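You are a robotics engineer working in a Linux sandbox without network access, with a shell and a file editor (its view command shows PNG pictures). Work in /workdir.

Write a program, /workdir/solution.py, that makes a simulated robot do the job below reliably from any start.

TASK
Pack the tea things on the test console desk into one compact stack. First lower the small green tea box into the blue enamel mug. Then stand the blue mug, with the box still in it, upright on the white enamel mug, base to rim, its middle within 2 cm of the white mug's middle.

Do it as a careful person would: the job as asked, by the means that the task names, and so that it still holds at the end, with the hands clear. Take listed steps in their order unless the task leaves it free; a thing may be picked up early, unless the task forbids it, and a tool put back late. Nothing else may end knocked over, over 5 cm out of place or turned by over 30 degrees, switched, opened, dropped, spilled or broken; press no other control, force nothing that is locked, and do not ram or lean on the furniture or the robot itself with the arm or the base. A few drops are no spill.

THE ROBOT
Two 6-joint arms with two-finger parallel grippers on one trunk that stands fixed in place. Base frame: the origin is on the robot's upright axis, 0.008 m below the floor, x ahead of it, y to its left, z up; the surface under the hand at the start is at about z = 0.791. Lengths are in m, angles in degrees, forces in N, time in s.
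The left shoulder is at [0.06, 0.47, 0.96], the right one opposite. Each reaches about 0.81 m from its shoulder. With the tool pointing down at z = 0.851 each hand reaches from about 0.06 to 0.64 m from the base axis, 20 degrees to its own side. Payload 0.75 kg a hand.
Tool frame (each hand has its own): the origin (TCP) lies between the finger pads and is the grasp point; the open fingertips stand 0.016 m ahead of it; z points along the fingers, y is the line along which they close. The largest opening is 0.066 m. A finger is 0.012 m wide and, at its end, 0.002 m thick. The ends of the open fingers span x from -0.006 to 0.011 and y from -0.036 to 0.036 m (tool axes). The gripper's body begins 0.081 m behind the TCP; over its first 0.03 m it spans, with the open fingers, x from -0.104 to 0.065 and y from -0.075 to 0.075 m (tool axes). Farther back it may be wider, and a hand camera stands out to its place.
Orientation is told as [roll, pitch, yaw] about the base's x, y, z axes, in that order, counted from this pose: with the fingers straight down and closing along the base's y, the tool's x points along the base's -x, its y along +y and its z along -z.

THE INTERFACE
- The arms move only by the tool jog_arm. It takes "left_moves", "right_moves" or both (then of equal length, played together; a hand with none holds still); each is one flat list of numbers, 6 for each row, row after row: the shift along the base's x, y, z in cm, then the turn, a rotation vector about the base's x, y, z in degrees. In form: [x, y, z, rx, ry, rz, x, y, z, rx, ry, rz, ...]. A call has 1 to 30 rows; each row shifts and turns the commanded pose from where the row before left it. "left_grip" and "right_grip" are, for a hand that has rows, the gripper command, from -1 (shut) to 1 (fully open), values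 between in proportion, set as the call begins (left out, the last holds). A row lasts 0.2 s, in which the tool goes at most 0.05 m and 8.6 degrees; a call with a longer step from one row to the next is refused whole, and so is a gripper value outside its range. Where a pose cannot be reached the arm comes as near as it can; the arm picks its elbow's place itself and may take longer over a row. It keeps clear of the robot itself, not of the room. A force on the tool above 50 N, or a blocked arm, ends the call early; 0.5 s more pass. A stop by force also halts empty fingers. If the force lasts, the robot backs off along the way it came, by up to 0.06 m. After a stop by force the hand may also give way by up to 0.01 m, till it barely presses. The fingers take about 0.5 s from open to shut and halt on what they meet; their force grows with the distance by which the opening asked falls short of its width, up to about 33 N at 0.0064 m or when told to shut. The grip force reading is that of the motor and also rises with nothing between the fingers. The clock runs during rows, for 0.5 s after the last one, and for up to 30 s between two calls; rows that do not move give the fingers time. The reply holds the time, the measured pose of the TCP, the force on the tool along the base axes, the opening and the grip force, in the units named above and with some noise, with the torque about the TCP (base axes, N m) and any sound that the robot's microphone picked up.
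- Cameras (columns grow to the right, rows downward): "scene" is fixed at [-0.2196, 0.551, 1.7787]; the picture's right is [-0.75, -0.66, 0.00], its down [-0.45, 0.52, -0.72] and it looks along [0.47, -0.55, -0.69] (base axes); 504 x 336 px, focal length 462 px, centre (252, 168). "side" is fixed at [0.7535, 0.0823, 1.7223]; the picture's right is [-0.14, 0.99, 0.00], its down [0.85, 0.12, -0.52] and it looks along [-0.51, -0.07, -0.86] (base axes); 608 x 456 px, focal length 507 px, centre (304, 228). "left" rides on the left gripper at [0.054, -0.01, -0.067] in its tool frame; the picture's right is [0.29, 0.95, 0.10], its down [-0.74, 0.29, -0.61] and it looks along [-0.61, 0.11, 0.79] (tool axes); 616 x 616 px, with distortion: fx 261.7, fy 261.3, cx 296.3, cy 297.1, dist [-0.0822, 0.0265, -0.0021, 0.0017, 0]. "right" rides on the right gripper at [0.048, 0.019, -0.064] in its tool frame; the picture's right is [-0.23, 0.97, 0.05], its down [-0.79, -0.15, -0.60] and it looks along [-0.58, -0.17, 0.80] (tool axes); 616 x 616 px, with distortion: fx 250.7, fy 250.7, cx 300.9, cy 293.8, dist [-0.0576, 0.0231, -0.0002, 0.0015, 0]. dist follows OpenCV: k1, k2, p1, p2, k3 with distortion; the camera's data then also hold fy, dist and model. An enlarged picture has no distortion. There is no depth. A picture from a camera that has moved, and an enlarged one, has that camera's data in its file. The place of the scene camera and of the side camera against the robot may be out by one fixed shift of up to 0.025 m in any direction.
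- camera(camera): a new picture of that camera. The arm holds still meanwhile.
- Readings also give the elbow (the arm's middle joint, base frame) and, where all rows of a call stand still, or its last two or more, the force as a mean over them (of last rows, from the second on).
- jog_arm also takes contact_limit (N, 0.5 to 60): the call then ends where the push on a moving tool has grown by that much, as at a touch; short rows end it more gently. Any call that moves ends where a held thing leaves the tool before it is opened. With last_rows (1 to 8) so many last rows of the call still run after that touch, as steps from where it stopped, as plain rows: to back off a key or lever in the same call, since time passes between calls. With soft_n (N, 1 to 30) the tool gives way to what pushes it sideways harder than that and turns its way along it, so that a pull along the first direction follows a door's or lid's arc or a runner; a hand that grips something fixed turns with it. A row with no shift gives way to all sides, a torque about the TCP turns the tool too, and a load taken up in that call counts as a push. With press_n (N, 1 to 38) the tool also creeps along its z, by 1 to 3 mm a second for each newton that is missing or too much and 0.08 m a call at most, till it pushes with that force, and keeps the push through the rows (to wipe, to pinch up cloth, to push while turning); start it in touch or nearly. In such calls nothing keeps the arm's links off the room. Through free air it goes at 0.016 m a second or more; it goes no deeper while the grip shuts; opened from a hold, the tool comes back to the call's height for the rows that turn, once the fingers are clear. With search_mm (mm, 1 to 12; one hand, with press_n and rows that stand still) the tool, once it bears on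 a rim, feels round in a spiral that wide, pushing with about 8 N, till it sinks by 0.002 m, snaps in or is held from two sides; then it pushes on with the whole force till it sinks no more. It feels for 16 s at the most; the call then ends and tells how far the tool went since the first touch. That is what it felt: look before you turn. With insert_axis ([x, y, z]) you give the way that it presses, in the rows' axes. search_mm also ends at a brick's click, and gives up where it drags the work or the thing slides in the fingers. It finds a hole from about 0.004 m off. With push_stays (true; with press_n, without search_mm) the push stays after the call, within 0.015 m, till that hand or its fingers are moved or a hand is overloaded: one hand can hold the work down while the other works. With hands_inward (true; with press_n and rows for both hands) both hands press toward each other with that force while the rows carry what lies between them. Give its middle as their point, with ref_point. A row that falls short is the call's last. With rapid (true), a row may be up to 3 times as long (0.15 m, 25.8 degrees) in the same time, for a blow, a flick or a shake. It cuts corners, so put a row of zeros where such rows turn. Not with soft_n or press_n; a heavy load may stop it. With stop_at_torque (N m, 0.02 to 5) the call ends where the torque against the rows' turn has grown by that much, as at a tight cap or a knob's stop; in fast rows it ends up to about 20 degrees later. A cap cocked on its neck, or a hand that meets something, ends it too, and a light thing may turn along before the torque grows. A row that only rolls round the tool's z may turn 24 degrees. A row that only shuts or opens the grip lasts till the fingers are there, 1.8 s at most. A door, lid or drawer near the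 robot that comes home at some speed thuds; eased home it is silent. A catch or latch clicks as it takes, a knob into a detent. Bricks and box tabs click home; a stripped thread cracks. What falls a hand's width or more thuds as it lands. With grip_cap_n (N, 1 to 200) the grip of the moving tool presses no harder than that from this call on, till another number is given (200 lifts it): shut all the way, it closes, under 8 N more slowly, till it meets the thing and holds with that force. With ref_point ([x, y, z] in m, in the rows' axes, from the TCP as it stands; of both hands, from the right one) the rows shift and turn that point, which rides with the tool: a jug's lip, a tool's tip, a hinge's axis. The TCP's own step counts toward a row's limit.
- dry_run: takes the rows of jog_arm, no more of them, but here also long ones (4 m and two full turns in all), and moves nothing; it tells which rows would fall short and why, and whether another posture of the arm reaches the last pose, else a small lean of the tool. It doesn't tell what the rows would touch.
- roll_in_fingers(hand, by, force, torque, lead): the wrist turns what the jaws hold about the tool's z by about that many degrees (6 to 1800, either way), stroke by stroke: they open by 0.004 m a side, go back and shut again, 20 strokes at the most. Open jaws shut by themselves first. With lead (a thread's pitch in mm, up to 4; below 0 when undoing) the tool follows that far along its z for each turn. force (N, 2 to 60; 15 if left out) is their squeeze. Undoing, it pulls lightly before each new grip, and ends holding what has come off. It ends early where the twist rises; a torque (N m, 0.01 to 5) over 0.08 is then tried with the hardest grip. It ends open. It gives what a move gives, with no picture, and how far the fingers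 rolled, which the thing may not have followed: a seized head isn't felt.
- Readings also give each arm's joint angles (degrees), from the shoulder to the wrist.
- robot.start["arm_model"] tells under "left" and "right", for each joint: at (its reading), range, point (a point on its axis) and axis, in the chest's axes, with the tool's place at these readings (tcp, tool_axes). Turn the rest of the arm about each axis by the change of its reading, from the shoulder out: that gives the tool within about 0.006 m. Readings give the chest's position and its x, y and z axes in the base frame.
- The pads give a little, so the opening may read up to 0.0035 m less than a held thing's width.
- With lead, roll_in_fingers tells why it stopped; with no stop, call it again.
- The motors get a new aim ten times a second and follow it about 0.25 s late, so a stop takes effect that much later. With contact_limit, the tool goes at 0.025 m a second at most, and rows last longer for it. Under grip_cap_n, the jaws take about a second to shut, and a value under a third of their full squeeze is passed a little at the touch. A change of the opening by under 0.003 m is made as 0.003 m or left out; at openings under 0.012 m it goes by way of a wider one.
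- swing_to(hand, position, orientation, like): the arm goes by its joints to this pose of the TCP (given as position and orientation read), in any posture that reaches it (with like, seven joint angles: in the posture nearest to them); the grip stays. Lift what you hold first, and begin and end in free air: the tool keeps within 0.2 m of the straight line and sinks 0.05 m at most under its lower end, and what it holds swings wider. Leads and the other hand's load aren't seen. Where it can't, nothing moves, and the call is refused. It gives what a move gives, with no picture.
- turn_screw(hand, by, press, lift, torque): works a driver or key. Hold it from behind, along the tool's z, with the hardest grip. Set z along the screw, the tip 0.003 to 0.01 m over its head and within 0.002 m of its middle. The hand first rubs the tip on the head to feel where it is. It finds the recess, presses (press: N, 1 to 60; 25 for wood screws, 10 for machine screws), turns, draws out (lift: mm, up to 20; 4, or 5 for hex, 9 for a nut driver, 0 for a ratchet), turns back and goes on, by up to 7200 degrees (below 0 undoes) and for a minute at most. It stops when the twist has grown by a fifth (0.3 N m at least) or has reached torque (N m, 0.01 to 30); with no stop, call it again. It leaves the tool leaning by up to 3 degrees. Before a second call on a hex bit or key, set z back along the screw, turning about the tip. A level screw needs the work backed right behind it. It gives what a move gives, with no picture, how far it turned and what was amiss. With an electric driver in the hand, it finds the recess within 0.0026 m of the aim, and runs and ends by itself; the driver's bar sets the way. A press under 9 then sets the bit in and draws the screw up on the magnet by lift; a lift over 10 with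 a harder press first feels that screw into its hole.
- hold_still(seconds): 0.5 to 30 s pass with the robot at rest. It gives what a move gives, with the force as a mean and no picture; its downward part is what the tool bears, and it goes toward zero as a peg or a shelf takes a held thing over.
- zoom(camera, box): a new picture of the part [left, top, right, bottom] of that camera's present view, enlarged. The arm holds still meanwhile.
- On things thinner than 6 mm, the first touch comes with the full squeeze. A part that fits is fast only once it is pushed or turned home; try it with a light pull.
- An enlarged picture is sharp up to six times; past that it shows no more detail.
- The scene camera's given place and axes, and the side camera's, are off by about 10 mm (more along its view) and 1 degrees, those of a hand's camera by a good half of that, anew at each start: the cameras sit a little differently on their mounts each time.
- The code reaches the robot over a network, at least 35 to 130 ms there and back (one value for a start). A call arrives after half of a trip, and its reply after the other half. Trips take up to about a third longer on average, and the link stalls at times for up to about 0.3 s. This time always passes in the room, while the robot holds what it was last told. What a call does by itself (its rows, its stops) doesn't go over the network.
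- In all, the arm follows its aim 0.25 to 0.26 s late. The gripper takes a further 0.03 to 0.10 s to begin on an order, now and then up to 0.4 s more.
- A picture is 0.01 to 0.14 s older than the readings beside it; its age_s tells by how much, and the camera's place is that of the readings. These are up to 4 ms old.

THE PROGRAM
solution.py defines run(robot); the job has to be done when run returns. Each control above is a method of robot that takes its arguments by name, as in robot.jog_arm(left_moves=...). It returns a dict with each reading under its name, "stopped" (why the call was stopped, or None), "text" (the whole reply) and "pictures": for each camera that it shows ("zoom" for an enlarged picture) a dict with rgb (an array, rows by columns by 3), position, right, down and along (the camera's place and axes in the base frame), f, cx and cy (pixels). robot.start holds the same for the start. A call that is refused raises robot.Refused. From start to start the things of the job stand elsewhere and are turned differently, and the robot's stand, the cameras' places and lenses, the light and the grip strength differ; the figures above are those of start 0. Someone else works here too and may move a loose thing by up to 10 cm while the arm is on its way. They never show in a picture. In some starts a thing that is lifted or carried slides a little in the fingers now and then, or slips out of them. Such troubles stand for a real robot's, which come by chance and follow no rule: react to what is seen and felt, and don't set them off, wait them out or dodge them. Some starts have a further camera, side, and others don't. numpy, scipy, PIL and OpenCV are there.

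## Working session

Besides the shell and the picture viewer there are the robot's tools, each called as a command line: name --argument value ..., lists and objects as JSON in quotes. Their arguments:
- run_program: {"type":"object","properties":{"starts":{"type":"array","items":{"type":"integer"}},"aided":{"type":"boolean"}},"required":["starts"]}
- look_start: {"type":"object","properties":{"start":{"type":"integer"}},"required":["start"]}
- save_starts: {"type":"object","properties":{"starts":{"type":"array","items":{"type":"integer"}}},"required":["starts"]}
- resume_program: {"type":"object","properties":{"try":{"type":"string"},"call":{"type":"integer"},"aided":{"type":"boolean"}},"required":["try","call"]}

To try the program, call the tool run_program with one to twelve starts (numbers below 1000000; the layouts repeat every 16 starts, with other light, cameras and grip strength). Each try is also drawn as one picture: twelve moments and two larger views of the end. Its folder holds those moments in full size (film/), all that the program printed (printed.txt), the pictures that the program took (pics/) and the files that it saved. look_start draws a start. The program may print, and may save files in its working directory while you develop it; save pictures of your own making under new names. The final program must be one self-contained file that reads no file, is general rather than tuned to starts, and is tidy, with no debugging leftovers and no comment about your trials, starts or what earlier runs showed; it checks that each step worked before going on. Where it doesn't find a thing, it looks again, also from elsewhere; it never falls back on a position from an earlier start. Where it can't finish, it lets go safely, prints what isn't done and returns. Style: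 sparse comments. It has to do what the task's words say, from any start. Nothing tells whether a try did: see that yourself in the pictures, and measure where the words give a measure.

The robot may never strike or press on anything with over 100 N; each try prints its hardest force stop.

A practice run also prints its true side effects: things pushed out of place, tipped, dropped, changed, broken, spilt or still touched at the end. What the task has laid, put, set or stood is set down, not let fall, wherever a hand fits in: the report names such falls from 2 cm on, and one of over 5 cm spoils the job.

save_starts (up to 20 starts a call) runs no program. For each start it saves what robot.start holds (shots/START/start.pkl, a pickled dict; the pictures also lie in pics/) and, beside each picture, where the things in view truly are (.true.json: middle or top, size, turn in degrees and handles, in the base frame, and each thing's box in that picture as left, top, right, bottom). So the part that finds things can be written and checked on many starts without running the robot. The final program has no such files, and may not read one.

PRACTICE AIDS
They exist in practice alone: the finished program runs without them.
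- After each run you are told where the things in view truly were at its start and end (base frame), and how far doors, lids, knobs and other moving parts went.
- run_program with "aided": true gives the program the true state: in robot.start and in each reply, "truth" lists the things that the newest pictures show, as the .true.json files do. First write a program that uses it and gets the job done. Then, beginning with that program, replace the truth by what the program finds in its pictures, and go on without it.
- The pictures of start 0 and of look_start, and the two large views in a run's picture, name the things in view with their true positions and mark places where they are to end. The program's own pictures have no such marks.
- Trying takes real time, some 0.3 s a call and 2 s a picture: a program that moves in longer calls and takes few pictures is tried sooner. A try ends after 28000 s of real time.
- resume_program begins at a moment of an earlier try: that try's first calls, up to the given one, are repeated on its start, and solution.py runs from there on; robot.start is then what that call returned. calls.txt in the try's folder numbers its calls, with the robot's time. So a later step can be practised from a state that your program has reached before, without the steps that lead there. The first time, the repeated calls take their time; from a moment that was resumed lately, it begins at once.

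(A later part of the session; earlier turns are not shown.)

View /tmp/a.png

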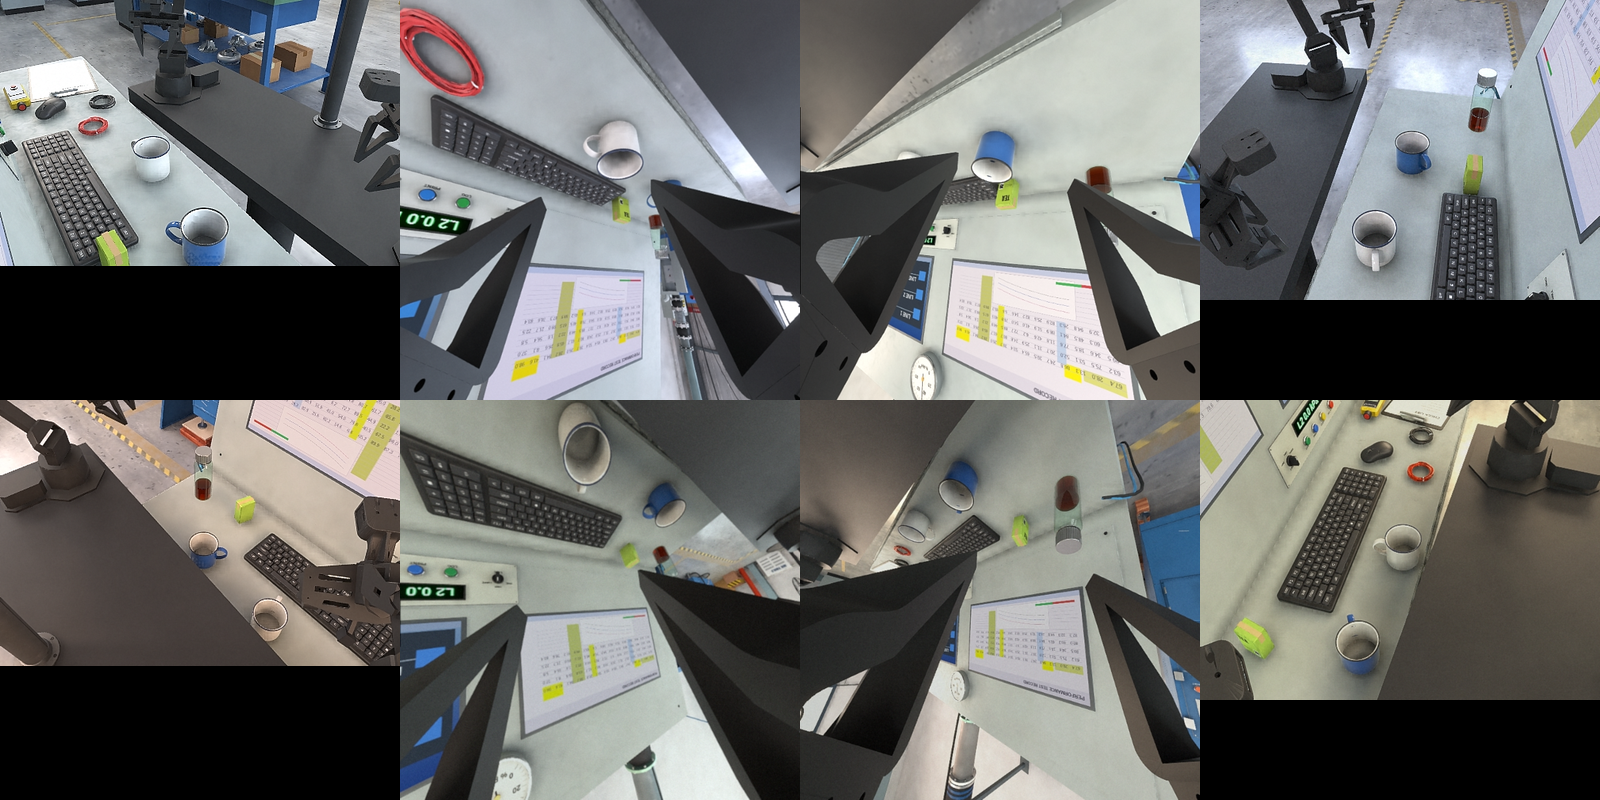

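```bash
cd /workdir && ls -la . src dev runs && wc -l src/*.py dev/*.py && cat src/a_geometry.py src/b_vision.py
```

```text
.:
total 80
drwxr-xr-x  8 agent agent  4096 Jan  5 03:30 .
drwxr-xr-x 22 root  root   4096 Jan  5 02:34 ..
drwxr-xr-x  2 agent agent  4096 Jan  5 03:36 dev
drwxr-xr-x  2 agent agent  4096 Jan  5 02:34 pics
drwxr-xr-x  9 agent agent  4096 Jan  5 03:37 runs
drwxr-xr-x 42 agent agent  4096 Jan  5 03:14 shots
-rw-r--r--  1 agent agent 42239 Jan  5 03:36 solution.py
drwxr-xr-x  2 agent agent  4096 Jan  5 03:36 src
drwxr-xr-x  3 agent agent  4096 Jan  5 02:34 start0
-rw-r--r--  1 agent agent   829 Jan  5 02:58 summ.py

dev:
total 872
drwxr-xr-x 2 agent agent   4096 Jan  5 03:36 .
drwxr-xr-x 8 agent agent   4096 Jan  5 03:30 ..
-rw-r--r-- 1 agent agent   1530 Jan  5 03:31 common.py
-rw-r--r-- 1 agent agent 819703 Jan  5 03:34 err.pkl
-rw-r--r-- 1 agent agent   2391 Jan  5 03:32 err1.py
-rw-r--r-- 1 agent agent   1040 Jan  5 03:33 err2.py
-rw-r--r-- 1 agent agent    807 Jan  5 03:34 err3.py
-rw-r--r-- 1 agent agent   2561 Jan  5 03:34 err4.py
-rw-r--r-- 1 agent agent    686 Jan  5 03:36 exp1.py
-rw-r--r-- 1 agent agent    530 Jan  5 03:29 fing.py
-rw-r--r-- 1 agent agent   1018 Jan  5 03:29 fing2.py
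-rw-r--r-- 1 agent agent   2700 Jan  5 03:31 fing3.py
-rw-r--r-- 1 agent agent   2096 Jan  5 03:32 fing4.py
-rw-r--r-- 1 agent agent   3355 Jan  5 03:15 kin0.py
-rw-r--r-- 1 agent agent   1209 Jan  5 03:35 lag.py
-rw-r--r-- 1 agent agent   1192 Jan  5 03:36 logger.py
-rw-r--r-- 1 agent agent    493 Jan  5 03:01 mont.py
-rw-r--r-- 1 agent agent   1765 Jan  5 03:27 shape.py

runs:
total 36
drwxr-xr-x 9 agent agent 4096 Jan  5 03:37 .
drwxr-xr-x 8 agent agent 4096 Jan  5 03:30 ..
drwxr-xr-x 4 agent agent 4096 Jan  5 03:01 002_start4
drwxr-xr-x 4 agent agent 4096 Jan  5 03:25 004_start0
drwxr-xr-x 4 agent agent 4096 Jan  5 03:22 004_start14
drwxr-xr-x 4 agent agent 4096 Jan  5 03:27 004_start3
drwxr-xr-x 4 agent agent 4096 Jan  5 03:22 004_start9
drwxr-xr-x 4 agent agent 4096 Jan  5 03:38 005_start1
drwxr-xr-x 4 agent agent 4096 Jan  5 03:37 005_start2

src:
total 56
drwxr-xr-x 2 agent agent  4096 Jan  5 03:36 .
drwxr-xr-x 8 agent agent  4096 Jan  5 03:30 ..
-rw-r--r-- 1 agent agent  7460 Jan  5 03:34 a_geometry.py
-rw-r--r-- 1 agent agent 12474 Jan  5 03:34 b_vision.py
-rw-r--r-- 1 agent agent 13792 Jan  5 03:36 c_world.py
-rw-r--r-- 1 agent agent  6635 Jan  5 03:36 d_motion.py
  207 src/a_geometry.py
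  241 src/b_vision.py
  282 src/c_world.py
  135 src/d_motion.py
   29 dev/common.py
   43 dev/err1.py
   17 dev/err2.py
   17 dev/err3.py
   45 dev/err4.py
   13 dev/exp1.py
   13 dev/fing.py
   16 dev/fing2.py
   46 dev/fing3.py
   35 dev/fing4.py
   61 dev/kin0.py
   17 dev/lag.py
   29 dev/logger.py
   11 dev/mont.py
   33 dev/shape.py
 1290 total
"""Lower the tea box into the blue mug, then stand the blue mug on the white mug.

Outline models of the things are fitted to every camera that sees them. A Kalman filter joins
these fits and learns on the way how far the cameras and the arms are from their readings.
"""
import itertools

import cv2
import numpy as np
from scipy.ndimage import gaussian_filter1d, maximum_filter1d
from scipy.optimize import minimize
from scipy.spatial import ConvexHull
from scipy.spatial.transform import Rotation

DEG = np.pi / 180
HANDS = ("left", "right")
SIDE = {"left": 1, "right": -1}
OTHER = {"left": "right", "right": "left"}
UP = np.array([0.0, 0.0, 1.0])
TOOL_DOWN = np.diag([-1.0, 1.0, -1.0])
FULL_OPENING = 0.066

# Proportions of the things at size 1; the size itself is measured.
MUG_HEIGHT = 0.0842
RIM_RADIUS, RIM_LEVEL, RIM_WIDTH = 0.0453, 0.084, 0.0028
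WALL_OUTER, WALL_INNER, MUG_FLOOR = 0.0435, 0.0408, 0.006
HANDLE_OFFSET = 0.016
BOX_HALF = np.array([0.0292, 0.0186, 0.0451])
FLASK_RADIUS, FLASK_HEIGHT = 0.033, 0.215
DESK_HEIGHT = 0.78


# ---------------------------------------------------------------- geometry

def turn(vector):
    return cv2.Rodrigues(np.asarray(vector, float))[0]


def about(axis, angle):
    """Rotation matrices about a coordinate axis; the angle may be an array."""
    angle = np.asarray(angle, float)
    i, j = (axis + 1) % 3, (axis + 2) % 3
    R = np.zeros(angle.shape + (3, 3))
    R[..., axis, axis] = 1
    R[..., i, i] = R[..., j, j] = np.cos(angle)
    R[..., j, i] = np.sin(angle)
    R[..., i, j] = -R[..., j, i]
    return R


def frame(position=(0, 0, 0), R=np.eye(3)):
    position = np.asarray(position, float)
    T = np.zeros(np.broadcast_shapes(position.shape[:-1], R.shape[:-2]) + (4, 4))
    T[..., :3, :3], T[..., :3, 3], T[..., 3, 3] = R, position, 1
    return T


def inverse(T):
    return np.linalg.inv(T)


def apply(T, points):
    return points @ np.swapaxes(T[..., :3, :3], -1, -2) + T[..., None, :3, 3]


def point(T, local):
    return T[..., :3, :3] @ np.asarray(local, float) + T[..., :3, 3]


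def shifted(T, by):
    return frame(T[..., :3, 3] + by, T[..., :3, :3])


def nudge(T, by):
    return frame(T[:3, 3] + by[:3], turn(by[3:]) @ T[:3, :3])


def gap(A, B):
    """The nudge that takes pose B to pose A."""
    return np.r_[A[:3, 3] - B[:3, 3], Rotation.from_matrix(A[:3, :3] @ B[:3, :3].T).as_rotvec()]


def norm(v):
    return np.linalg.norm(v, axis=-1)


def unit(v):
    return v / np.maximum(norm(v), 1e-12)[..., None]


def wrap(angle):
    return (angle + np.pi) % (2 * np.pi) - np.pi


def yaw_of(T):
    return np.arctan2(T[..., 1, 0], T[..., 0, 0])


def tilt_of(T):
    return np.arccos(np.clip(T[2, 2], -1, 1))


def ring(radius, z, count):
    a = np.arange(count) * 2 * np.pi / count
    return np.stack([radius * np.cos(a), radius * np.sin(a), np.full(count, z)], 1)


def corners(low, high):
    return np.array(list(itertools.product(*zip(low, high))), float)


def spread(across, up, tilt, yaw):
    return np.array([across, across, up, tilt * DEG, tilt * DEG, yaw * DEG])


class Solid:
    """A convex body, for clearances and for what hides what."""

    def __init__(self, vertices):
        self.vertices = np.asarray(vertices, float)
        self.planes = np.unique(ConvexHull(self.vertices).equations.round(6), axis=0)

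    def distance(self, points):
        return (points @ self.planes[:, :3].T + self.planes[:, 3]).max(-1)

    def blocks(self, eye, points, margin):
        start = self.planes[:, :3] @ eye + self.planes[:, 3] - margin
        slope = (points - eye) @ self.planes[:, :3].T
        cross = -start / np.where(np.abs(slope) < 1e-12, 1e-12, slope)
        return np.where(slope < 0, cross, 0).max(-1).clip(0) < np.where(slope >= 0, cross, 1).min(-1).clip(None, 1)


def block(low, high):
    return Solid(corners(low, high))


def post(radius, height):
    return Solid(np.r_[ring(radius, 0, 12), ring(radius, height, 12)])


# ---------------------------------------------------------------- the robot's body

FINGER_TIP = np.array([[7.2, 0, 16.6], [-2.5, 0, 16.6], [7.2, 2.2, 16.6], [-2.5, 2.2, 16.6]]) / 1000
FINGER_KNEE = np.array([[19.3, 5.8, -41], [-23, 5.8, -41], [19.3, 26.8, -41], [-23, 26.8, -41]]) / 1000
FINGER_ROOT = corners((-0.027, 0.006, -0.081), (0.028, 0.036, -0.046))
FINGERS = {side: [Solid(np.r_[FINGER_TIP, FINGER_KNEE] * (1, side, 1)), Solid(np.r_[FINGER_KNEE, FINGER_ROOT] * (1, side, 1))]
           for side in (-1, 1)}
PALM = [block((-0.034, -0.075, -0.111), (0.034, 0.075, -0.081)),
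        block((-0.118, -0.03, -0.15), (-0.034, 0.03, -0.081)),
        block((-0.034, -0.034, -0.225), (0.034, 0.034, -0.111))]
HAND_CAMERA = block((0.036, -0.032, -0.085), (0.069, 0.032, -0.055))
LINK = block((-0.032, -0.036, -0.02), (0.032, 0.036, 0.3))
STAND = block((-0.2, -0.62, 0.79), (0.2, 0.62, 0.835))


def hand_solids(tool, opening):
    fingers = [(tool @ frame((0, side * opening / 2, 0)), solid) for side in (-1, 1) for solid in FINGERS[side]]
    return fingers + [(tool, solid) for solid in PALM]


class Arm:
    """Kinematics of one arm, from the model in the start reading."""

    def __init__(self, hand, start):
        model = start["arm_model"][hand]
        points = np.array(model["point"])
        self.hand = hand
        self.signs = np.where([1, 0, 0, 1, 0, 1], np.sign(model["axis"][0][2]), 1)
        self.limits = np.sort(np.delete(model["range"], 2, 0) * DEG * self.signs[:, None], 1)
        self.shoulder = points[1] + start["chest position"]
        upper = points[3] - points[1]
        self.upper, self.fore = norm(upper), norm(points[5] - points[3])
        self.tool = norm(model["tcp"] - points[5])
        self.crank = np.arctan2(np.cross(model["axis"][1], UP) @ upper, upper[2]) - model["at"][1] * DEG

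    def joints(self, reading):
        return np.delete(reading[self.hand + "_joint angles"], 2) * DEG * self.signs

    def links(self, q):
        """Frames of the upper arm, the forearm and the tool."""
        base = about(2, q[..., 0])
        upper = frame(self.shoulder, base @ about(1, q[..., 1] + self.crank))
        fore = frame(point(upper, self.upper * UP), base @ about(1, q[..., 1] + q[..., 2]))
        R = fore[..., :3, :3] @ about(2, q[..., 3]) @ about(1, q[..., 4]) @ about(2, q[..., 5])
        return upper, fore, frame(point(fore, self.fore * UP) + self.tool * R[..., 2], R)

    def forward(self, q):
        return self.links(q)[2]

    def solve(self, T):
        """Elbow-up joint angles for tool poses, and the reach that is left over."""
        wrist = point(T, -self.tool * UP) - self.shoulder
        a, b, d = self.upper, self.fore, norm(wrist)
        heading = np.arctan2(wrist[..., 1], wrist[..., 0])
        lean = np.arctan2(norm(wrist[..., :2]), wrist[..., 2]) - np.arccos(np.clip((a * a + d * d - b * b) / (2 * a * d), -1, 1))
        fore = lean + np.arccos(np.clip((d * d - a * a - b * b) / (2 * a * b), -1, 1))
        W = np.swapaxes(about(2, heading) @ about(1, fore), -1, -2) @ T[..., :3, :3]
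        q = np.stack([heading, lean - self.crank, fore - lean + self.crank, np.arctan2(W[..., 1, 2], W[..., 0, 2]),
                      np.arccos(np.clip(W[..., 2, 2], -1, 1)), np.arctan2(W[..., 2, 1], -W[..., 2, 0])], -1)
        return q, a + b - d


def read_pose(reading, hand):
    R = Rotation.from_euler("xyz", reading[hand + "_orientation"], degrees=True).as_matrix()
    return frame(reading[hand + "_position"], R @ TOOL_DOWN)


# ---------------------------------------------------------------- pictures

class View:
    """One picture with its lens and the colour channels that the outlines are sought in."""

    def __init__(self, camera, picture):
        self.camera = camera
        axes = np.stack([picture["right"], picture["down"], picture["along"]], 1)
        self.given = frame(picture["position"], Rotation.from_matrix(axes).as_matrix())
        self.focal = np.array([picture["f"], picture.get("fy", picture["f"])])
        self.centre = np.array([picture["cx"], picture["cy"]]) - 0.5
        self.dist = picture.get("dist")
        self.height, self.width = picture["rgb"].shape[:2]
        rgb = cv2.GaussianBlur(np.asarray(picture["rgb"], np.float32), (0, 0), 0.6)
        few = rgb[::4, ::4].reshape(-1, 3)
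        plain = few[(np.ptp(few, axis=1) < 0.25 * few.max(1)) & (few.mean(1) > 80)]
        rgb /= np.percentile(plain, 60, axis=0).astype(np.float32) if len(plain) > 50 else 128
        r, g, b = np.moveaxis(rgb, 2, 0).copy()
        grey = (r + g + b) / 3
        level = grey + 0.12

        def ramp(value, low, high):
            return np.clip((value - low) / (high - low), 0, 1)

        self.channels = {
            "r": r, "b": b, "grey": grey,
            "dark": ramp(-grey, -0.9, -0.1),
            "carton": ramp(((r + g) / 2 - b) / level, 0.12, 0.42),
            "green": ramp((g - b) / level, 0.22, 0.36) * ramp((g - r) / level, -0.08, -0.02),
            "blue": ramp((b - r) / level, 0.08, 0.36),
            "tea": ramp((r - np.maximum(g, b)) / level, 0.08, 0.22),
        }

    def pixels(self, points):
        """Pixels of points given in the camera's axes; those behind it land far outside."""
        depth = points[..., 2]
        x, y = (np.where(depth > 0.005, points[..., i] / np.maximum(depth, 0.005), 9).clip(-9, 9) for i in (0, 1))
        if self.dist is not None:
            k1, k2, p1, p2, k3 = self.dist
            r2 = np.minimum(x * x + y * y, 5)
            bend = 1 + r2 * (k1 + r2 * (k2 + r2 * k3))
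            x, y = (x * bend + 2 * p1 * x * y + p2 * (r2 + 2 * x * x),
                    y * bend + 2 * p2 * x * y + p1 * (r2 + 2 * y * y))
        return np.stack([x, y], -1) * self.focal + self.centre

    def shows(self, pixels):
        return ((pixels >= 2) & (pixels <= (self.width - 3, self.height - 3))).all(-1)

    def sample(self, channel, pixels):
        flat = pixels.reshape(-1, 2).astype(np.float32)
        padded = np.pad(flat, ((0, 1024 - len(flat) % 1024), (0, 0))).reshape(-1, 1024, 2)
        values = cv2.remap(self.channels[channel], padded, None, cv2.INTER_LINEAR, borderMode=cv2.BORDER_REPLICATE)
        return values.ravel()[:len(flat)].reshape(pixels.shape[:-1])


def along_edges(starts, ends, step):
    counts = np.maximum(norm(ends - starts) // step, 1).astype(int)
    share = np.concatenate([(np.arange(n) + 0.5) / n for n in counts])[:, None]
    starts, ends = np.repeat(starts, counts, 0), np.repeat(ends, counts, 0)
    return starts + share * (ends - starts), unit(ends - starts)


def silhouette(vertices, eye):
    """Edges round a convex body, running clockwise in the picture of an eye."""
    ahead = unit(vertices.mean(0) - eye)
    right = unit(np.cross((0.3, 0.5, 0.81), ahead))
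    rays = vertices - eye
    flat = np.stack([rays @ right, rays @ np.cross(ahead, right)], 1) / np.maximum(rays @ ahead, 1e-3)[:, None]
    hull = vertices[cv2.convexHull((1000 * flat).astype(np.float32), returnPoints=False)[:, 0]]
    return hull, np.roll(hull, -1, 0)


BOX_VERTICES = np.concatenate([corners(-half, half) for half in BOX_HALF - 0.003 * (1 - np.eye(3))])
MUG_VERTICES = np.concatenate([ring(radius, z, 48) for radius, z in (
    (WALL_OUTER - 0.007, 0), (WALL_OUTER - 0.002, 0.003), (WALL_OUTER, 0.009), (WALL_OUTER, MUG_HEIGHT))])


def outline(name, eye, size):
    """Pieces (points, tangents, channel, is a dark line) of a thing's outline as an eye sees it.

    For the fingers, the size is their opening.
    """
    if name == "fingers":
        starts = np.array([FINGER_KNEE[1], FINGER_TIP[1], FINGER_TIP[2]]) + (0, size / 2, 0)
        ends = np.array([FINGER_TIP[1], FINGER_TIP[0], FINGER_KNEE[2]]) + (0, size / 2, 0)
        return [(*along_edges(np.r_[starts, ends * (1, -1, 1)], np.r_[ends, starts * (1, -1, 1)], 0.002), "dark", False)]
    if name == "box":
        return [(*along_edges(*silhouette(BOX_VERTICES * size, eye), 0.003), "carton", False)]
    rim = ring(RIM_RADIUS * size, RIM_LEVEL * size, 90)
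    pieces = [(rim, unit(np.cross(UP, rim)), {"blue": "b", "white": "r"}.get(name, "grey"), True)]
    if name == "blue":
        points, tangents = along_edges(*silhouette(MUG_VERTICES * size, eye), 0.005)
        crossing = points + (eye - points) * ((rim[0, 2] - points[:, 2]) / (eye[2] - points[:, 2]))[:, None]
        clear = (norm(crossing[:, :2]) > (RIM_RADIUS + 0.005) * size) & (points[:, 2] < rim[0, 2] - 0.01)
        pieces.append((points[clear], tangents[clear], "blue", False))
    return pieces


class Edges:
    """Edge strength along the normals of an outline, and how the outline moves with the pose."""

    def __init__(self, view, name, pose, size, hidden, reach):
        self.reach = reach
        parts = []
        for local, tangents, channel, is_line in outline(name, inverse(pose)[:3, 3], size):
            points = apply(pose, local)
            pixels = view.pixels(points)
            seen = view.shows(pixels) & ~hidden(points)
            points, pixels, tangents = points[seen], pixels[seen], tangents[seen] @ pose[:3, :3].T
            motion = (view.pixels(points[:, None] + 1e-5 * np.eye(3)) - pixels[:, None]) / 1e-5
            along = unit(np.einsum("ni,nij->nj", tangents, motion))
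            normals = along[:, ::-1] * (1, -1)
            shift = np.einsum("nij,nj->ni", motion, normals)
            step = np.maximum(0.5, 0.0003 * norm(shift))[:, None]

            def profile(at):
                ticks = (at + np.arange(-reach - 2, reach + 3) * step)[..., None] * normals[:, None]
                return sum(view.sample(channel, (pixels + k * step * along)[:, None] + ticks) for k in (-2, 0, 2)) / 3

            if is_line:
                half = np.maximum(1.1, RIM_WIDTH * size * norm(shift) / 2)[:, None]
                inner, outer = profile(-half), profile(half)
                # Before a dark background only the rim's inner edge shows.
                lit = np.clip((profile(2 * half + 2 * step)[:, 4:] - 0.4) / 0.2, 0, 1)
                rise = lit * (outer[:, 4:] - outer[:, :-4]).clip(0) + (1 - lit) * 0.04
                strength = np.sqrt((inner[:, :-4] - inner[:, 4:]).clip(0) * rise) / 0.07
            else:
                values = profile(0)
                strength = (values[:, :-4] - values[:, 4:]).clip(0) / 0.15
            parts.append((strength, np.c_[shift, np.cross(points - pose[:3, 3], shift)] / step,
                          np.full(len(step), is_line), pixels))
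        self.strength, self.slopes, self.is_line, self.pixels = map(np.concatenate, zip(*parts))

    def search(self, root, widths, random):
        """The nudge, out of those that are likely, that lays most of the outline on edges."""
        best = np.zeros(6)
        response = self.strength ** 2 / (self.strength ** 2 + 1.5)
        rows = np.arange(len(response))
        for width in widths:
            trials = best + width * random.normal(size=(900, 6)) @ root.T
            trials[0] = best
            blur = max(1.0, 0.2 * width * np.median(norm(self.slopes @ root)))
            soft = gaussian_filter1d(maximum_filter1d(response, int(blur) * 2 + 1), blur)
            soft[:, [0, -1]] = 0
            at = np.rint(trials @ self.slopes.T + self.reach).astype(int).clip(0, 2 * self.reach)
            best = trials[np.argsort(soft[rows, at].sum(1))[-3:]].mean(0)
        return best

    def peaks(self):
        ticks = np.arange(-self.reach, self.reach + 1)
        at = (self.strength * np.exp(-0.5 * (ticks / self.reach) ** 2))[:, 1:-1].argmax(1) + 1
        before, top, after = (self.strength[np.arange(len(at)), at + k] for k in (-1, 0, 1))
        fine = np.clip(0.5 * (after - before) / np.maximum(2 * top - before - after, 1e-6), -1, 1)
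        return ticks[at] + fine, top > 1


class Sighting:
    """A thing's pose in a camera's axes, fitted near a guess, and how firmly the picture holds it."""

    def __init__(self, view, name, guess, size, covariance, hidden):
        self.view, self.name, self.size, self.pose = view, name, size, guess
        self.expected = self.matched = 0
        root = np.linalg.cholesky(covariance)
        random = np.random.default_rng(0)
        for reach, widths in ((60, (1.4, 0.7, 0.35)), (30, (0.5, 0.25, 0.12, 0.06))):
            edges = Edges(view, name, self.pose, size, hidden, reach)
            self.expected = max(self.expected, len(edges.slopes))
            if len(edges.slopes) < 14:
                return
            self.pose = nudge(self.pose, edges.search(root, widths, random))
        prior = np.zeros((7, 7))
        prior[:6, :6], prior[6, 6] = 0.5 * inverse(root), 1.0
        for reach in (10, 7, 5, 5):
            edges = Edges(view, name, self.pose, size, hidden, reach)
            offsets, strong = edges.peaks()
            if strong.sum() < 14:
                return
            # The last column lets colour edges lie a little outside or inside the true outline.
            slopes = np.c_[edges.slopes, ~edges.is_line]
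            away, step = np.r_[gap(self.pose, guess), 0], np.zeros(7)
            for tolerance in (reach, 4, 2.5, 2.5):
                weights = strong * np.clip(1 - ((offsets - slopes @ step) / tolerance) ** 2, 0, 1)
                weights *= 1.6 * np.sqrt(min(1, 14 / strong.sum()))
                step = np.linalg.lstsq(np.r_[slopes * weights[:, None], prior],
                                       np.r_[offsets * weights, -prior @ away], rcond=None)[0]
            self.pose = nudge(self.pose, step[:6])
        self.expected = len(offsets)
        self.matched = int((strong & (np.abs(offsets - slopes @ step) < 2)).sum())
        rows = np.c_[slopes[:, 6], slopes[:, :6], slopes[:, :6] @ step[:6] - offsets] * weights[:, None]
        reduced = np.linalg.qr(np.r_[rows, np.eye(8)[:1]], mode="r")[1:7]
        self.weight, self.offset = reduced[:, 1:7], reduced[:, 7]

    @property
    def share(self):
        return self.matched / max(self.expected, 1)

    @property
    def good(self):
        return self.matched >= 18 and self.share >= 0.55 + 5 / self.matched

    def misfit(self, pose, size):
        return self.weight @ gap(frame(pose[:3, 3] * self.size / size, pose[:3, :3]), self.pose) + self.offset


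def desk_grid(step):
    return np.stack(np.meshgrid(np.arange(0.1, 0.85, step), np.arange(-0.6, 0.6, step), 0.0, indexing="ij"), -1)[:, :, 0]


def summits(score, apart, count):
    score = score.copy()
    for _ in range(count):
        i, j = np.unravel_index(score.argmax(), score.shape)
        yield i, j, score[i, j]
        score[max(i - apart, 0):i + apart + 1, max(j - apart, 0):j + apart + 1] = -np.inf


def dark_rings(view, camera, level, size):
    """Places of level dark rings, as a rim of the given size would have to lie to look so."""
    step, pad = 0.002, 34
    grid = desk_grid(step) + level * UP
    pixels = view.pixels(apply(inverse(camera), grid))
    flat = np.pad(view.sample("grey", pixels) * view.shows(pixels), pad + 3)
    rows, cols = grid.shape[:2]

    def cut(image, margin, di, dj, border):
        return image[margin + di:margin + di + rows + 2 * border, margin + dj:margin + dj + cols + 2 * border]

    directions = ring(1, 0, 32)[:, :2]
    lines = []
    for di, dj in np.rint(2.6 * directions[:16]).astype(int):
        depth = np.minimum(cut(flat, 3, di, dj, pad), cut(flat, 3, -di, -dj, pad)) - cut(flat, 3, 0, 0, pad)
        lines.append(cv2.dilate(np.clip(depth / 0.15 - 0.1, 0, 1), np.ones((3, 3))))
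    lines = [line - 0.5 * cv2.blur(line, (15, 15)) for line in lines]
    radii = RIM_RADIUS * size * np.linspace(0.78, 1.28, 12)
    scores = np.array([sum(cut(lines[k % 16], pad, di, dj, 0) for k, (di, dj) in
                           enumerate(np.rint(radius / step * directions).astype(int))) / 32 for radius in radii])
    eye = camera[:3, 3]
    return [eye + (grid[i, j] - eye) * RIM_RADIUS * size / radii[scores[:, i, j].argmax()]
            for i, j, score in summits(scores.max(0), 12, 5) if score > 0.25]
```

```bash
cd /workdir && cat src/c_world.py
```

```text
# ---------------------------------------------------------------- the estimate of the scene

ON_DESK = spread(0.02, 0.0002, 0.1, 0.1)
PLAY = np.array([0.0007] * 3 + [0.25 * DEG] * 3)
FLASK = post(FLASK_RADIUS, FLASK_HEIGHT)


class World:
    """Kalman filter over the things' poses and size and the errors of the cameras and arms."""

    def __init__(self, start):
        self.reading = start
        self.arms = {hand: Arm(hand, start) for hand in HANDS}
        self.mounts = {hand: inverse(read_pose(start, hand)) @ View(hand, start["pictures"][hand]).given for hand in HANDS}
        self.slots, self.things, self.flasks = {}, {}, []
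        self.x, self.P = np.zeros(0), np.zeros((0, 0))
        self.renew("desk", [0.07, 0.006, 0.025])
        for camera in start["pictures"]:
            self.renew(camera, spread(0.005, 0.005, 0.6, 0.6) if camera in HANDS else spread(0.018, 0.018, 1.0, 1.0))
        for hand in HANDS:
            self.renew(hand + " joints", np.array([1.4, 0.9, 0.9, 3.0, 3.0, 3.0, 0.4, 0.7]) * DEG)
            self.renew(hand + " play", PLAY)

    def renew(self, key, sigma):
        if key not in self.slots:
            self.slots[key] = np.arange(len(sigma)) + len(self.x)
            self.x, self.P = np.pad(self.x, (0, len(sigma))), np.pad(self.P, (0, len(sigma)))
        slot = self.slots[key]
        self.x[slot] = self.P[slot] = self.P[:, slot] = 0
        self.loosen(key, sigma)

    def loosen(self, key, sigma):
        self.P[self.slots[key], self.slots[key]] += np.square(sigma)

    def value(self, key):
        return self.x[self.slots[key]]

    def put(self, name, pose, sigma, holder="desk"):
        self.things[name] = holder, inverse(self.base(holder)) @ pose
        self.renew(name, sigma)

    def size(self, name="mug"):
        return 0.96 + self.x[0] + self.x[1] * (name == "box")

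    def desk(self):
        return DESK_HEIGHT * self.size() + self.x[2]

    def joint_error(self, hand, q):
        error = self.value(hand + " joints")
        return error[:6] + (0, error[6] * np.sin(q[1]), 0, 0, error[7] * np.sin(q[1] + q[2] + q[4]), 0)

    def tool(self, hand, read=None):
        """Where the tool truly is."""
        read = read_pose(self.reading, hand) if read is None else read
        arm = self.arms[hand]
        q = arm.solve(read)[0]
        true, model = arm.forward(np.array([q + self.joint_error(hand, q), q]))
        return nudge(true @ inverse(model) @ read, self.value(hand + " play"))

    def base(self, holder):
        return self.tool(holder) if holder in HANDS else frame(self.desk() * UP)

    def pose(self, name):
        holder, anchor = self.things[name]
        return self.base(holder) @ nudge(anchor, self.value(name))

    def camera(self, view):
        if view.camera not in HANDS:
            return nudge(view.given, self.value(view.camera))
        mount = self.mounts[view.camera]
        return self.tool(view.camera, view.given @ inverse(mount)) @ nudge(mount, self.value(view.camera))

    def opening(self, hand):
        return self.reading[hand + "_gripper_width"]

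    def expect(self, view, name):
        """A thing's pose in the camera's axes, and its size."""
        if name == "fingers":
            return inverse(nudge(self.mounts[view.camera], self.value(view.camera))), self.opening(view.camera)
        return inverse(self.camera(view)) @ self.pose(name), self.size(name)

    def linearise(self, view, name, function):
        keys = [view.camera]
        if name != "fingers":
            hands = {view.camera, self.things[name][0]}.intersection(HANDS)
            keys += ["desk", name] + [hand + part for hand in hands for part in (" joints", " play")]
        value, slopes = function(*self.expect(view, name)), np.zeros((6, len(self.x)))
        for i in np.concatenate([self.slots[key] for key in keys]):
            self.x[i] += 1e-6
            slopes[:, i] = (function(*self.expect(view, name)) - value) / 1e-6
            self.x[i] -= 1e-6
        return value, slopes

    def robot_solids(self, hand):
        tool, arm = self.tool(hand), self.arms[hand]
        upper, fore, _ = arm.links(arm.solve(tool)[0])
        return hand_solids(tool, self.opening(hand)) + [(upper, LINK), (fore, LINK)]

    def hider(self, view, name):
        """A test of which points, in the camera's axes, lie behind something other than the thing."""
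        camera, size = self.camera(view), self.size()
        others = {other: self.pose(other) for other in self.things if other != name}
        solids = [(np.eye(4), STAND)] + [(frame(foot), FLASK) for foot in self.flasks]
        if name != "fingers":
            solids += self.robot_solids("left") + self.robot_solids("right")
            solids += [(self.tool(hand), HAND_CAMERA) for hand in HANDS if hand != view.camera]
        if "box" in others:
            solids.append((others.pop("box"), block(-BOX_HALF * size, BOX_HALF * size)))
        solids = [(inverse(pose) @ camera, solid) for pose, solid in solids]
        mugs = [inverse(pose) @ camera for pose in others.values()]

        def hidden(points):
            out = np.zeros(len(points), bool)
            for T, solid in solids:
                out |= solid.blocks(T[:3, 3], apply(T, points), 0.0015)
            for T in mugs:
                eye, rays = T[:3, 3], apply(T, points) - T[:3, 3]
                a, b = norm(rays[:, :2]) ** 2 + 1e-12, rays[:, :2] @ eye[:2]
                for radius in (WALL_OUTER * size - 0.001, RIM_RADIUS * size + 0.002):
                    root = b * b - a * (eye[:2] @ eye[:2] - radius ** 2)
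                    for sign in (-1, 1):
                        share = (-b + sign * np.sqrt(np.abs(root))) / a
                        z = eye[2] + share * rays[:, 2]
                        out |= (root > 0) & (share > 0) & (share < 1) & (z > 0.004) & (z < MUG_HEIGHT * size + 0.003)
            return out

        return hidden

    def sight(self, view, name):
        pose, size = self.expect(view, name)
        _, slopes = self.linearise(view, name, lambda T, s: gap(frame(T[:3, 3] * size / s, T[:3, :3]), pose))
        covariance = slopes @ self.P @ slopes.T + np.diag(spread(0.001, 0.001, 0.5, 0.5) ** 2)
        return Sighting(view, name, pose, size, covariance, self.hider(view, name))

    def absorb(self, sightings):
        """Update the estimate; returns the sightings that agree with it."""
        sightings = [s for s in sightings if s.good]
        before, root = self.x.copy(), np.linalg.cholesky(self.P)
        while sightings:
            z = np.zeros(len(before))
            for _ in range(3):
                misfits, slopes = map(np.concatenate, zip(*[self.linearise(s.view, s.name, s.misfit) for s in sightings]))
                A = slopes @ root
                target, weights = A @ z - misfits, np.ones(len(misfits))
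                for _ in range(8):
                    information = A.T @ (A * weights[:, None]) + np.eye(len(z))
                    z = np.linalg.solve(information, A.T @ (weights * target))
                    errors = ((A @ z - target).reshape(-1, 6) ** 2).sum(1)
                    weights = np.repeat(0.6 / (1 + errors / 15), 6)
                step = before + root @ z - self.x
                self.x += step
                if np.abs(step).max() < 0.01:
                    break
            if errors.max() < 200:
                half = root @ np.linalg.cholesky(inverse(information))
                self.P = half @ half.T
                break
            del sightings[errors.argmax()]
            self.x = before.copy()
        return sightings

    def observe(self, views, names):
        """Fit the things near where they are expected; returns the sightings that hold."""
        pairs = [(view, name) for view in views for name in names]
        held = self.absorb([self.sight(*pair) for pair in pairs])
        if held:
            done = [(s.view, s.name) for s in held]
            held += self.absorb([self.sight(*pair) for pair in pairs if pair not in done])
        return held


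# ---------------------------------------------------------------- finding things afresh

def wall_colour(sighting):
    """Which mug a rim belongs to, or None where too little of its outside shows."""
    view, pose, size = sighting.view, sighting.pose, sighting.size
    wall = np.concatenate([ring(WALL_OUTER * size, z * size, 36) for z in (0.02, 0.035, 0.05)])
    facing = (unit(wall * (1, 1, 0)) * unit(inverse(pose)[:3, 3] - wall)).sum(1) > 0.2
    pixels = view.pixels(apply(pose, wall[facing]))
    pixels = pixels[view.shows(pixels)]
    if len(pixels) < 8:
        return None
    if view.sample("blue", pixels).mean() > 0.55:
        return "blue"
    plain = (view.sample("grey", pixels) > 0.55) & (view.sample("blue", pixels) < 0.4)
    return "white" if plain.mean() > 0.6 else None


def rim_sightings(world, view, name):
    """All mug rims in a picture, each with the place of that mug's foot."""
    camera, size = world.camera(view), world.size()
    eye, level = camera[:3, 3], world.desk() + RIM_LEVEL * size
    hidden = world.hider(view, name)
    for centre in dark_rings(view, camera, level, size):
        guess = inverse(camera) @ frame(centre - RIM_LEVEL * size * UP)
        ray = point(guess, RIM_LEVEL * size * UP)
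        covariance = np.diag(spread(0.002, 0.002, 2.5, 2.5) ** 2)
        covariance[:3, :3] += np.outer(ray, ray) * 0.03 ** 2
        lever = np.eye(6)
        lever[:3, 3:] = np.cross(np.eye(3), guess[:3, 3] - ray).T
        sighting = Sighting(view, "mug", guess, size, lever @ covariance @ lever.T, hidden)
        if sighting.good and sighting.matched > 35:
            ray = point(camera @ sighting.pose, RIM_LEVEL * size * UP) - eye
            growth = eye[2] / (level - ray[2])
            if abs(growth - 1) < 0.18:
                yield sighting, np.r_[(eye + growth * ray)[:2], world.desk()]


def find_mugs(world, views, names):
    for name in names:
        world.things.pop(name, None)
    rims = [(s, foot, wall_colour(s)) for view in views for s, foot in rim_sightings(world, view, "mug")]
    for name in names:
        def group(place):
            return [(s, colour) for s, foot, colour in rims if norm(foot - place) < 0.07 and colour in (name, None)]

        taken = [world.pose(other)[:3, 3] for other in ("blue", "white") if other in world.things]
        places = [foot for _, foot, colour in rims if colour == name and all(norm(foot - t) > 0.06 for t in taken)]
        if places:
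            place = max(places, key=lambda p: sum(s.matched * s.share ** 2 for s, _ in group(p)))
            world.put(name, frame(place), ON_DESK * (2, 2, 1, 1, 1, 1))
            for sighting, _ in group(place):
                sighting.name = name
            if not world.absorb([s for s, _ in group(place)]):
                del world.things[name]


def colour_votes(world, views, channel, heights):
    """How well at least two cameras agree that a colour stands over each place of the desk."""
    grid, score = desk_grid(0.004), 0
    for height in heights:
        pixels = [view.pixels(apply(inverse(world.camera(view)), grid + (world.desk() + height) * UP)) for view in views]
        votes = np.array([view.sample(channel, p) * view.shows(p) for view, p in zip(views, pixels)])
        score = score + (votes.sum(0) - 0.8 * votes.max(0)) / len(heights)
    return [(grid[i, j] + world.desk() * UP, value) for i, j, value in summits(cv2.GaussianBlur(score, (0, 0), 3), 18, 3)]


def find_box(world, views):
    world.things.pop("box", None)
    size = world.size("box")
    cameras = [inverse(world.camera(view)) for view in views]
    for view in views:
        colours = view.channels
        behind = np.maximum(colours["blue"], colours["dark"] > 0.5)
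        view.channels["area"] = np.cumsum(colours["carton"] - (1 - colours["carton"]) * (1 - 0.7 * behind), 1, np.float32)

    def uncovered(pose):
        total = 0
        for view, camera in zip(views, cameras):
            T = camera @ pose
            pixels = view.pixels(apply(T, outline("box", inverse(T)[:3, 3], size)[0][0]))
            pixels = pixels.clip(0, (view.width - 1, view.height - 1))
            rise = (np.roll(pixels[:, 1], -1) - np.roll(pixels[:, 1], 1)) / 2
            total -= view.sample("area", pixels) @ rise * abs(T[2, 3]) ** 3 / norm(T[:3, 3]) / view.focal[0] ** 2
        return 1e4 * total

    def improve(pose, axes):
        basis = np.diag([0.008] * 3 + [12 * DEG] * 3)[axes]
        best = minimize(lambda d: uncovered(nudge(pose, d @ basis)), np.zeros(len(axes)), method="Nelder-Mead",
                        options={"initial_simplex": np.eye(len(axes) + 1)[:, 1:], "xatol": 0.1, "fatol": 0.2})
        return nudge(pose, best.x @ basis)

    for foot, votes in colour_votes(world, views, "green", (0.012, 0.03, 0.05, 0.07)):
        if votes < 0.08:
            break
        poses = []
        for face in (np.eye(3), about(0, np.pi / 2), about(1, np.pi / 2)):
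            centre = foot + np.abs(face[2]) @ BOX_HALF * size * UP
            turned = sorted((frame(centre, about(2, yaw) @ face) for yaw in np.arange(8) * np.pi / 8), key=uncovered)
            poses += [improve(pose, [0, 1, 5]) for pose in turned[:2]]
        poses.sort(key=uncovered)
        for level in (True, False):
            if level:
                world.put("box", poses[0], spread(0.004, 0.001, 0.3, 5))
            else:
                world.put("box", min((improve(pose, list(range(6))) for pose in poses), key=uncovered), spread(0.004, 0.004, 5, 5))
            sightings = [world.sight(view, "box") for view in views]
            if sum(s.matched for s in sightings if s.good) > 0.6 * sum(s.expected for s in sightings) and world.absorb(sightings):
                return
        del world.things["box"]
```

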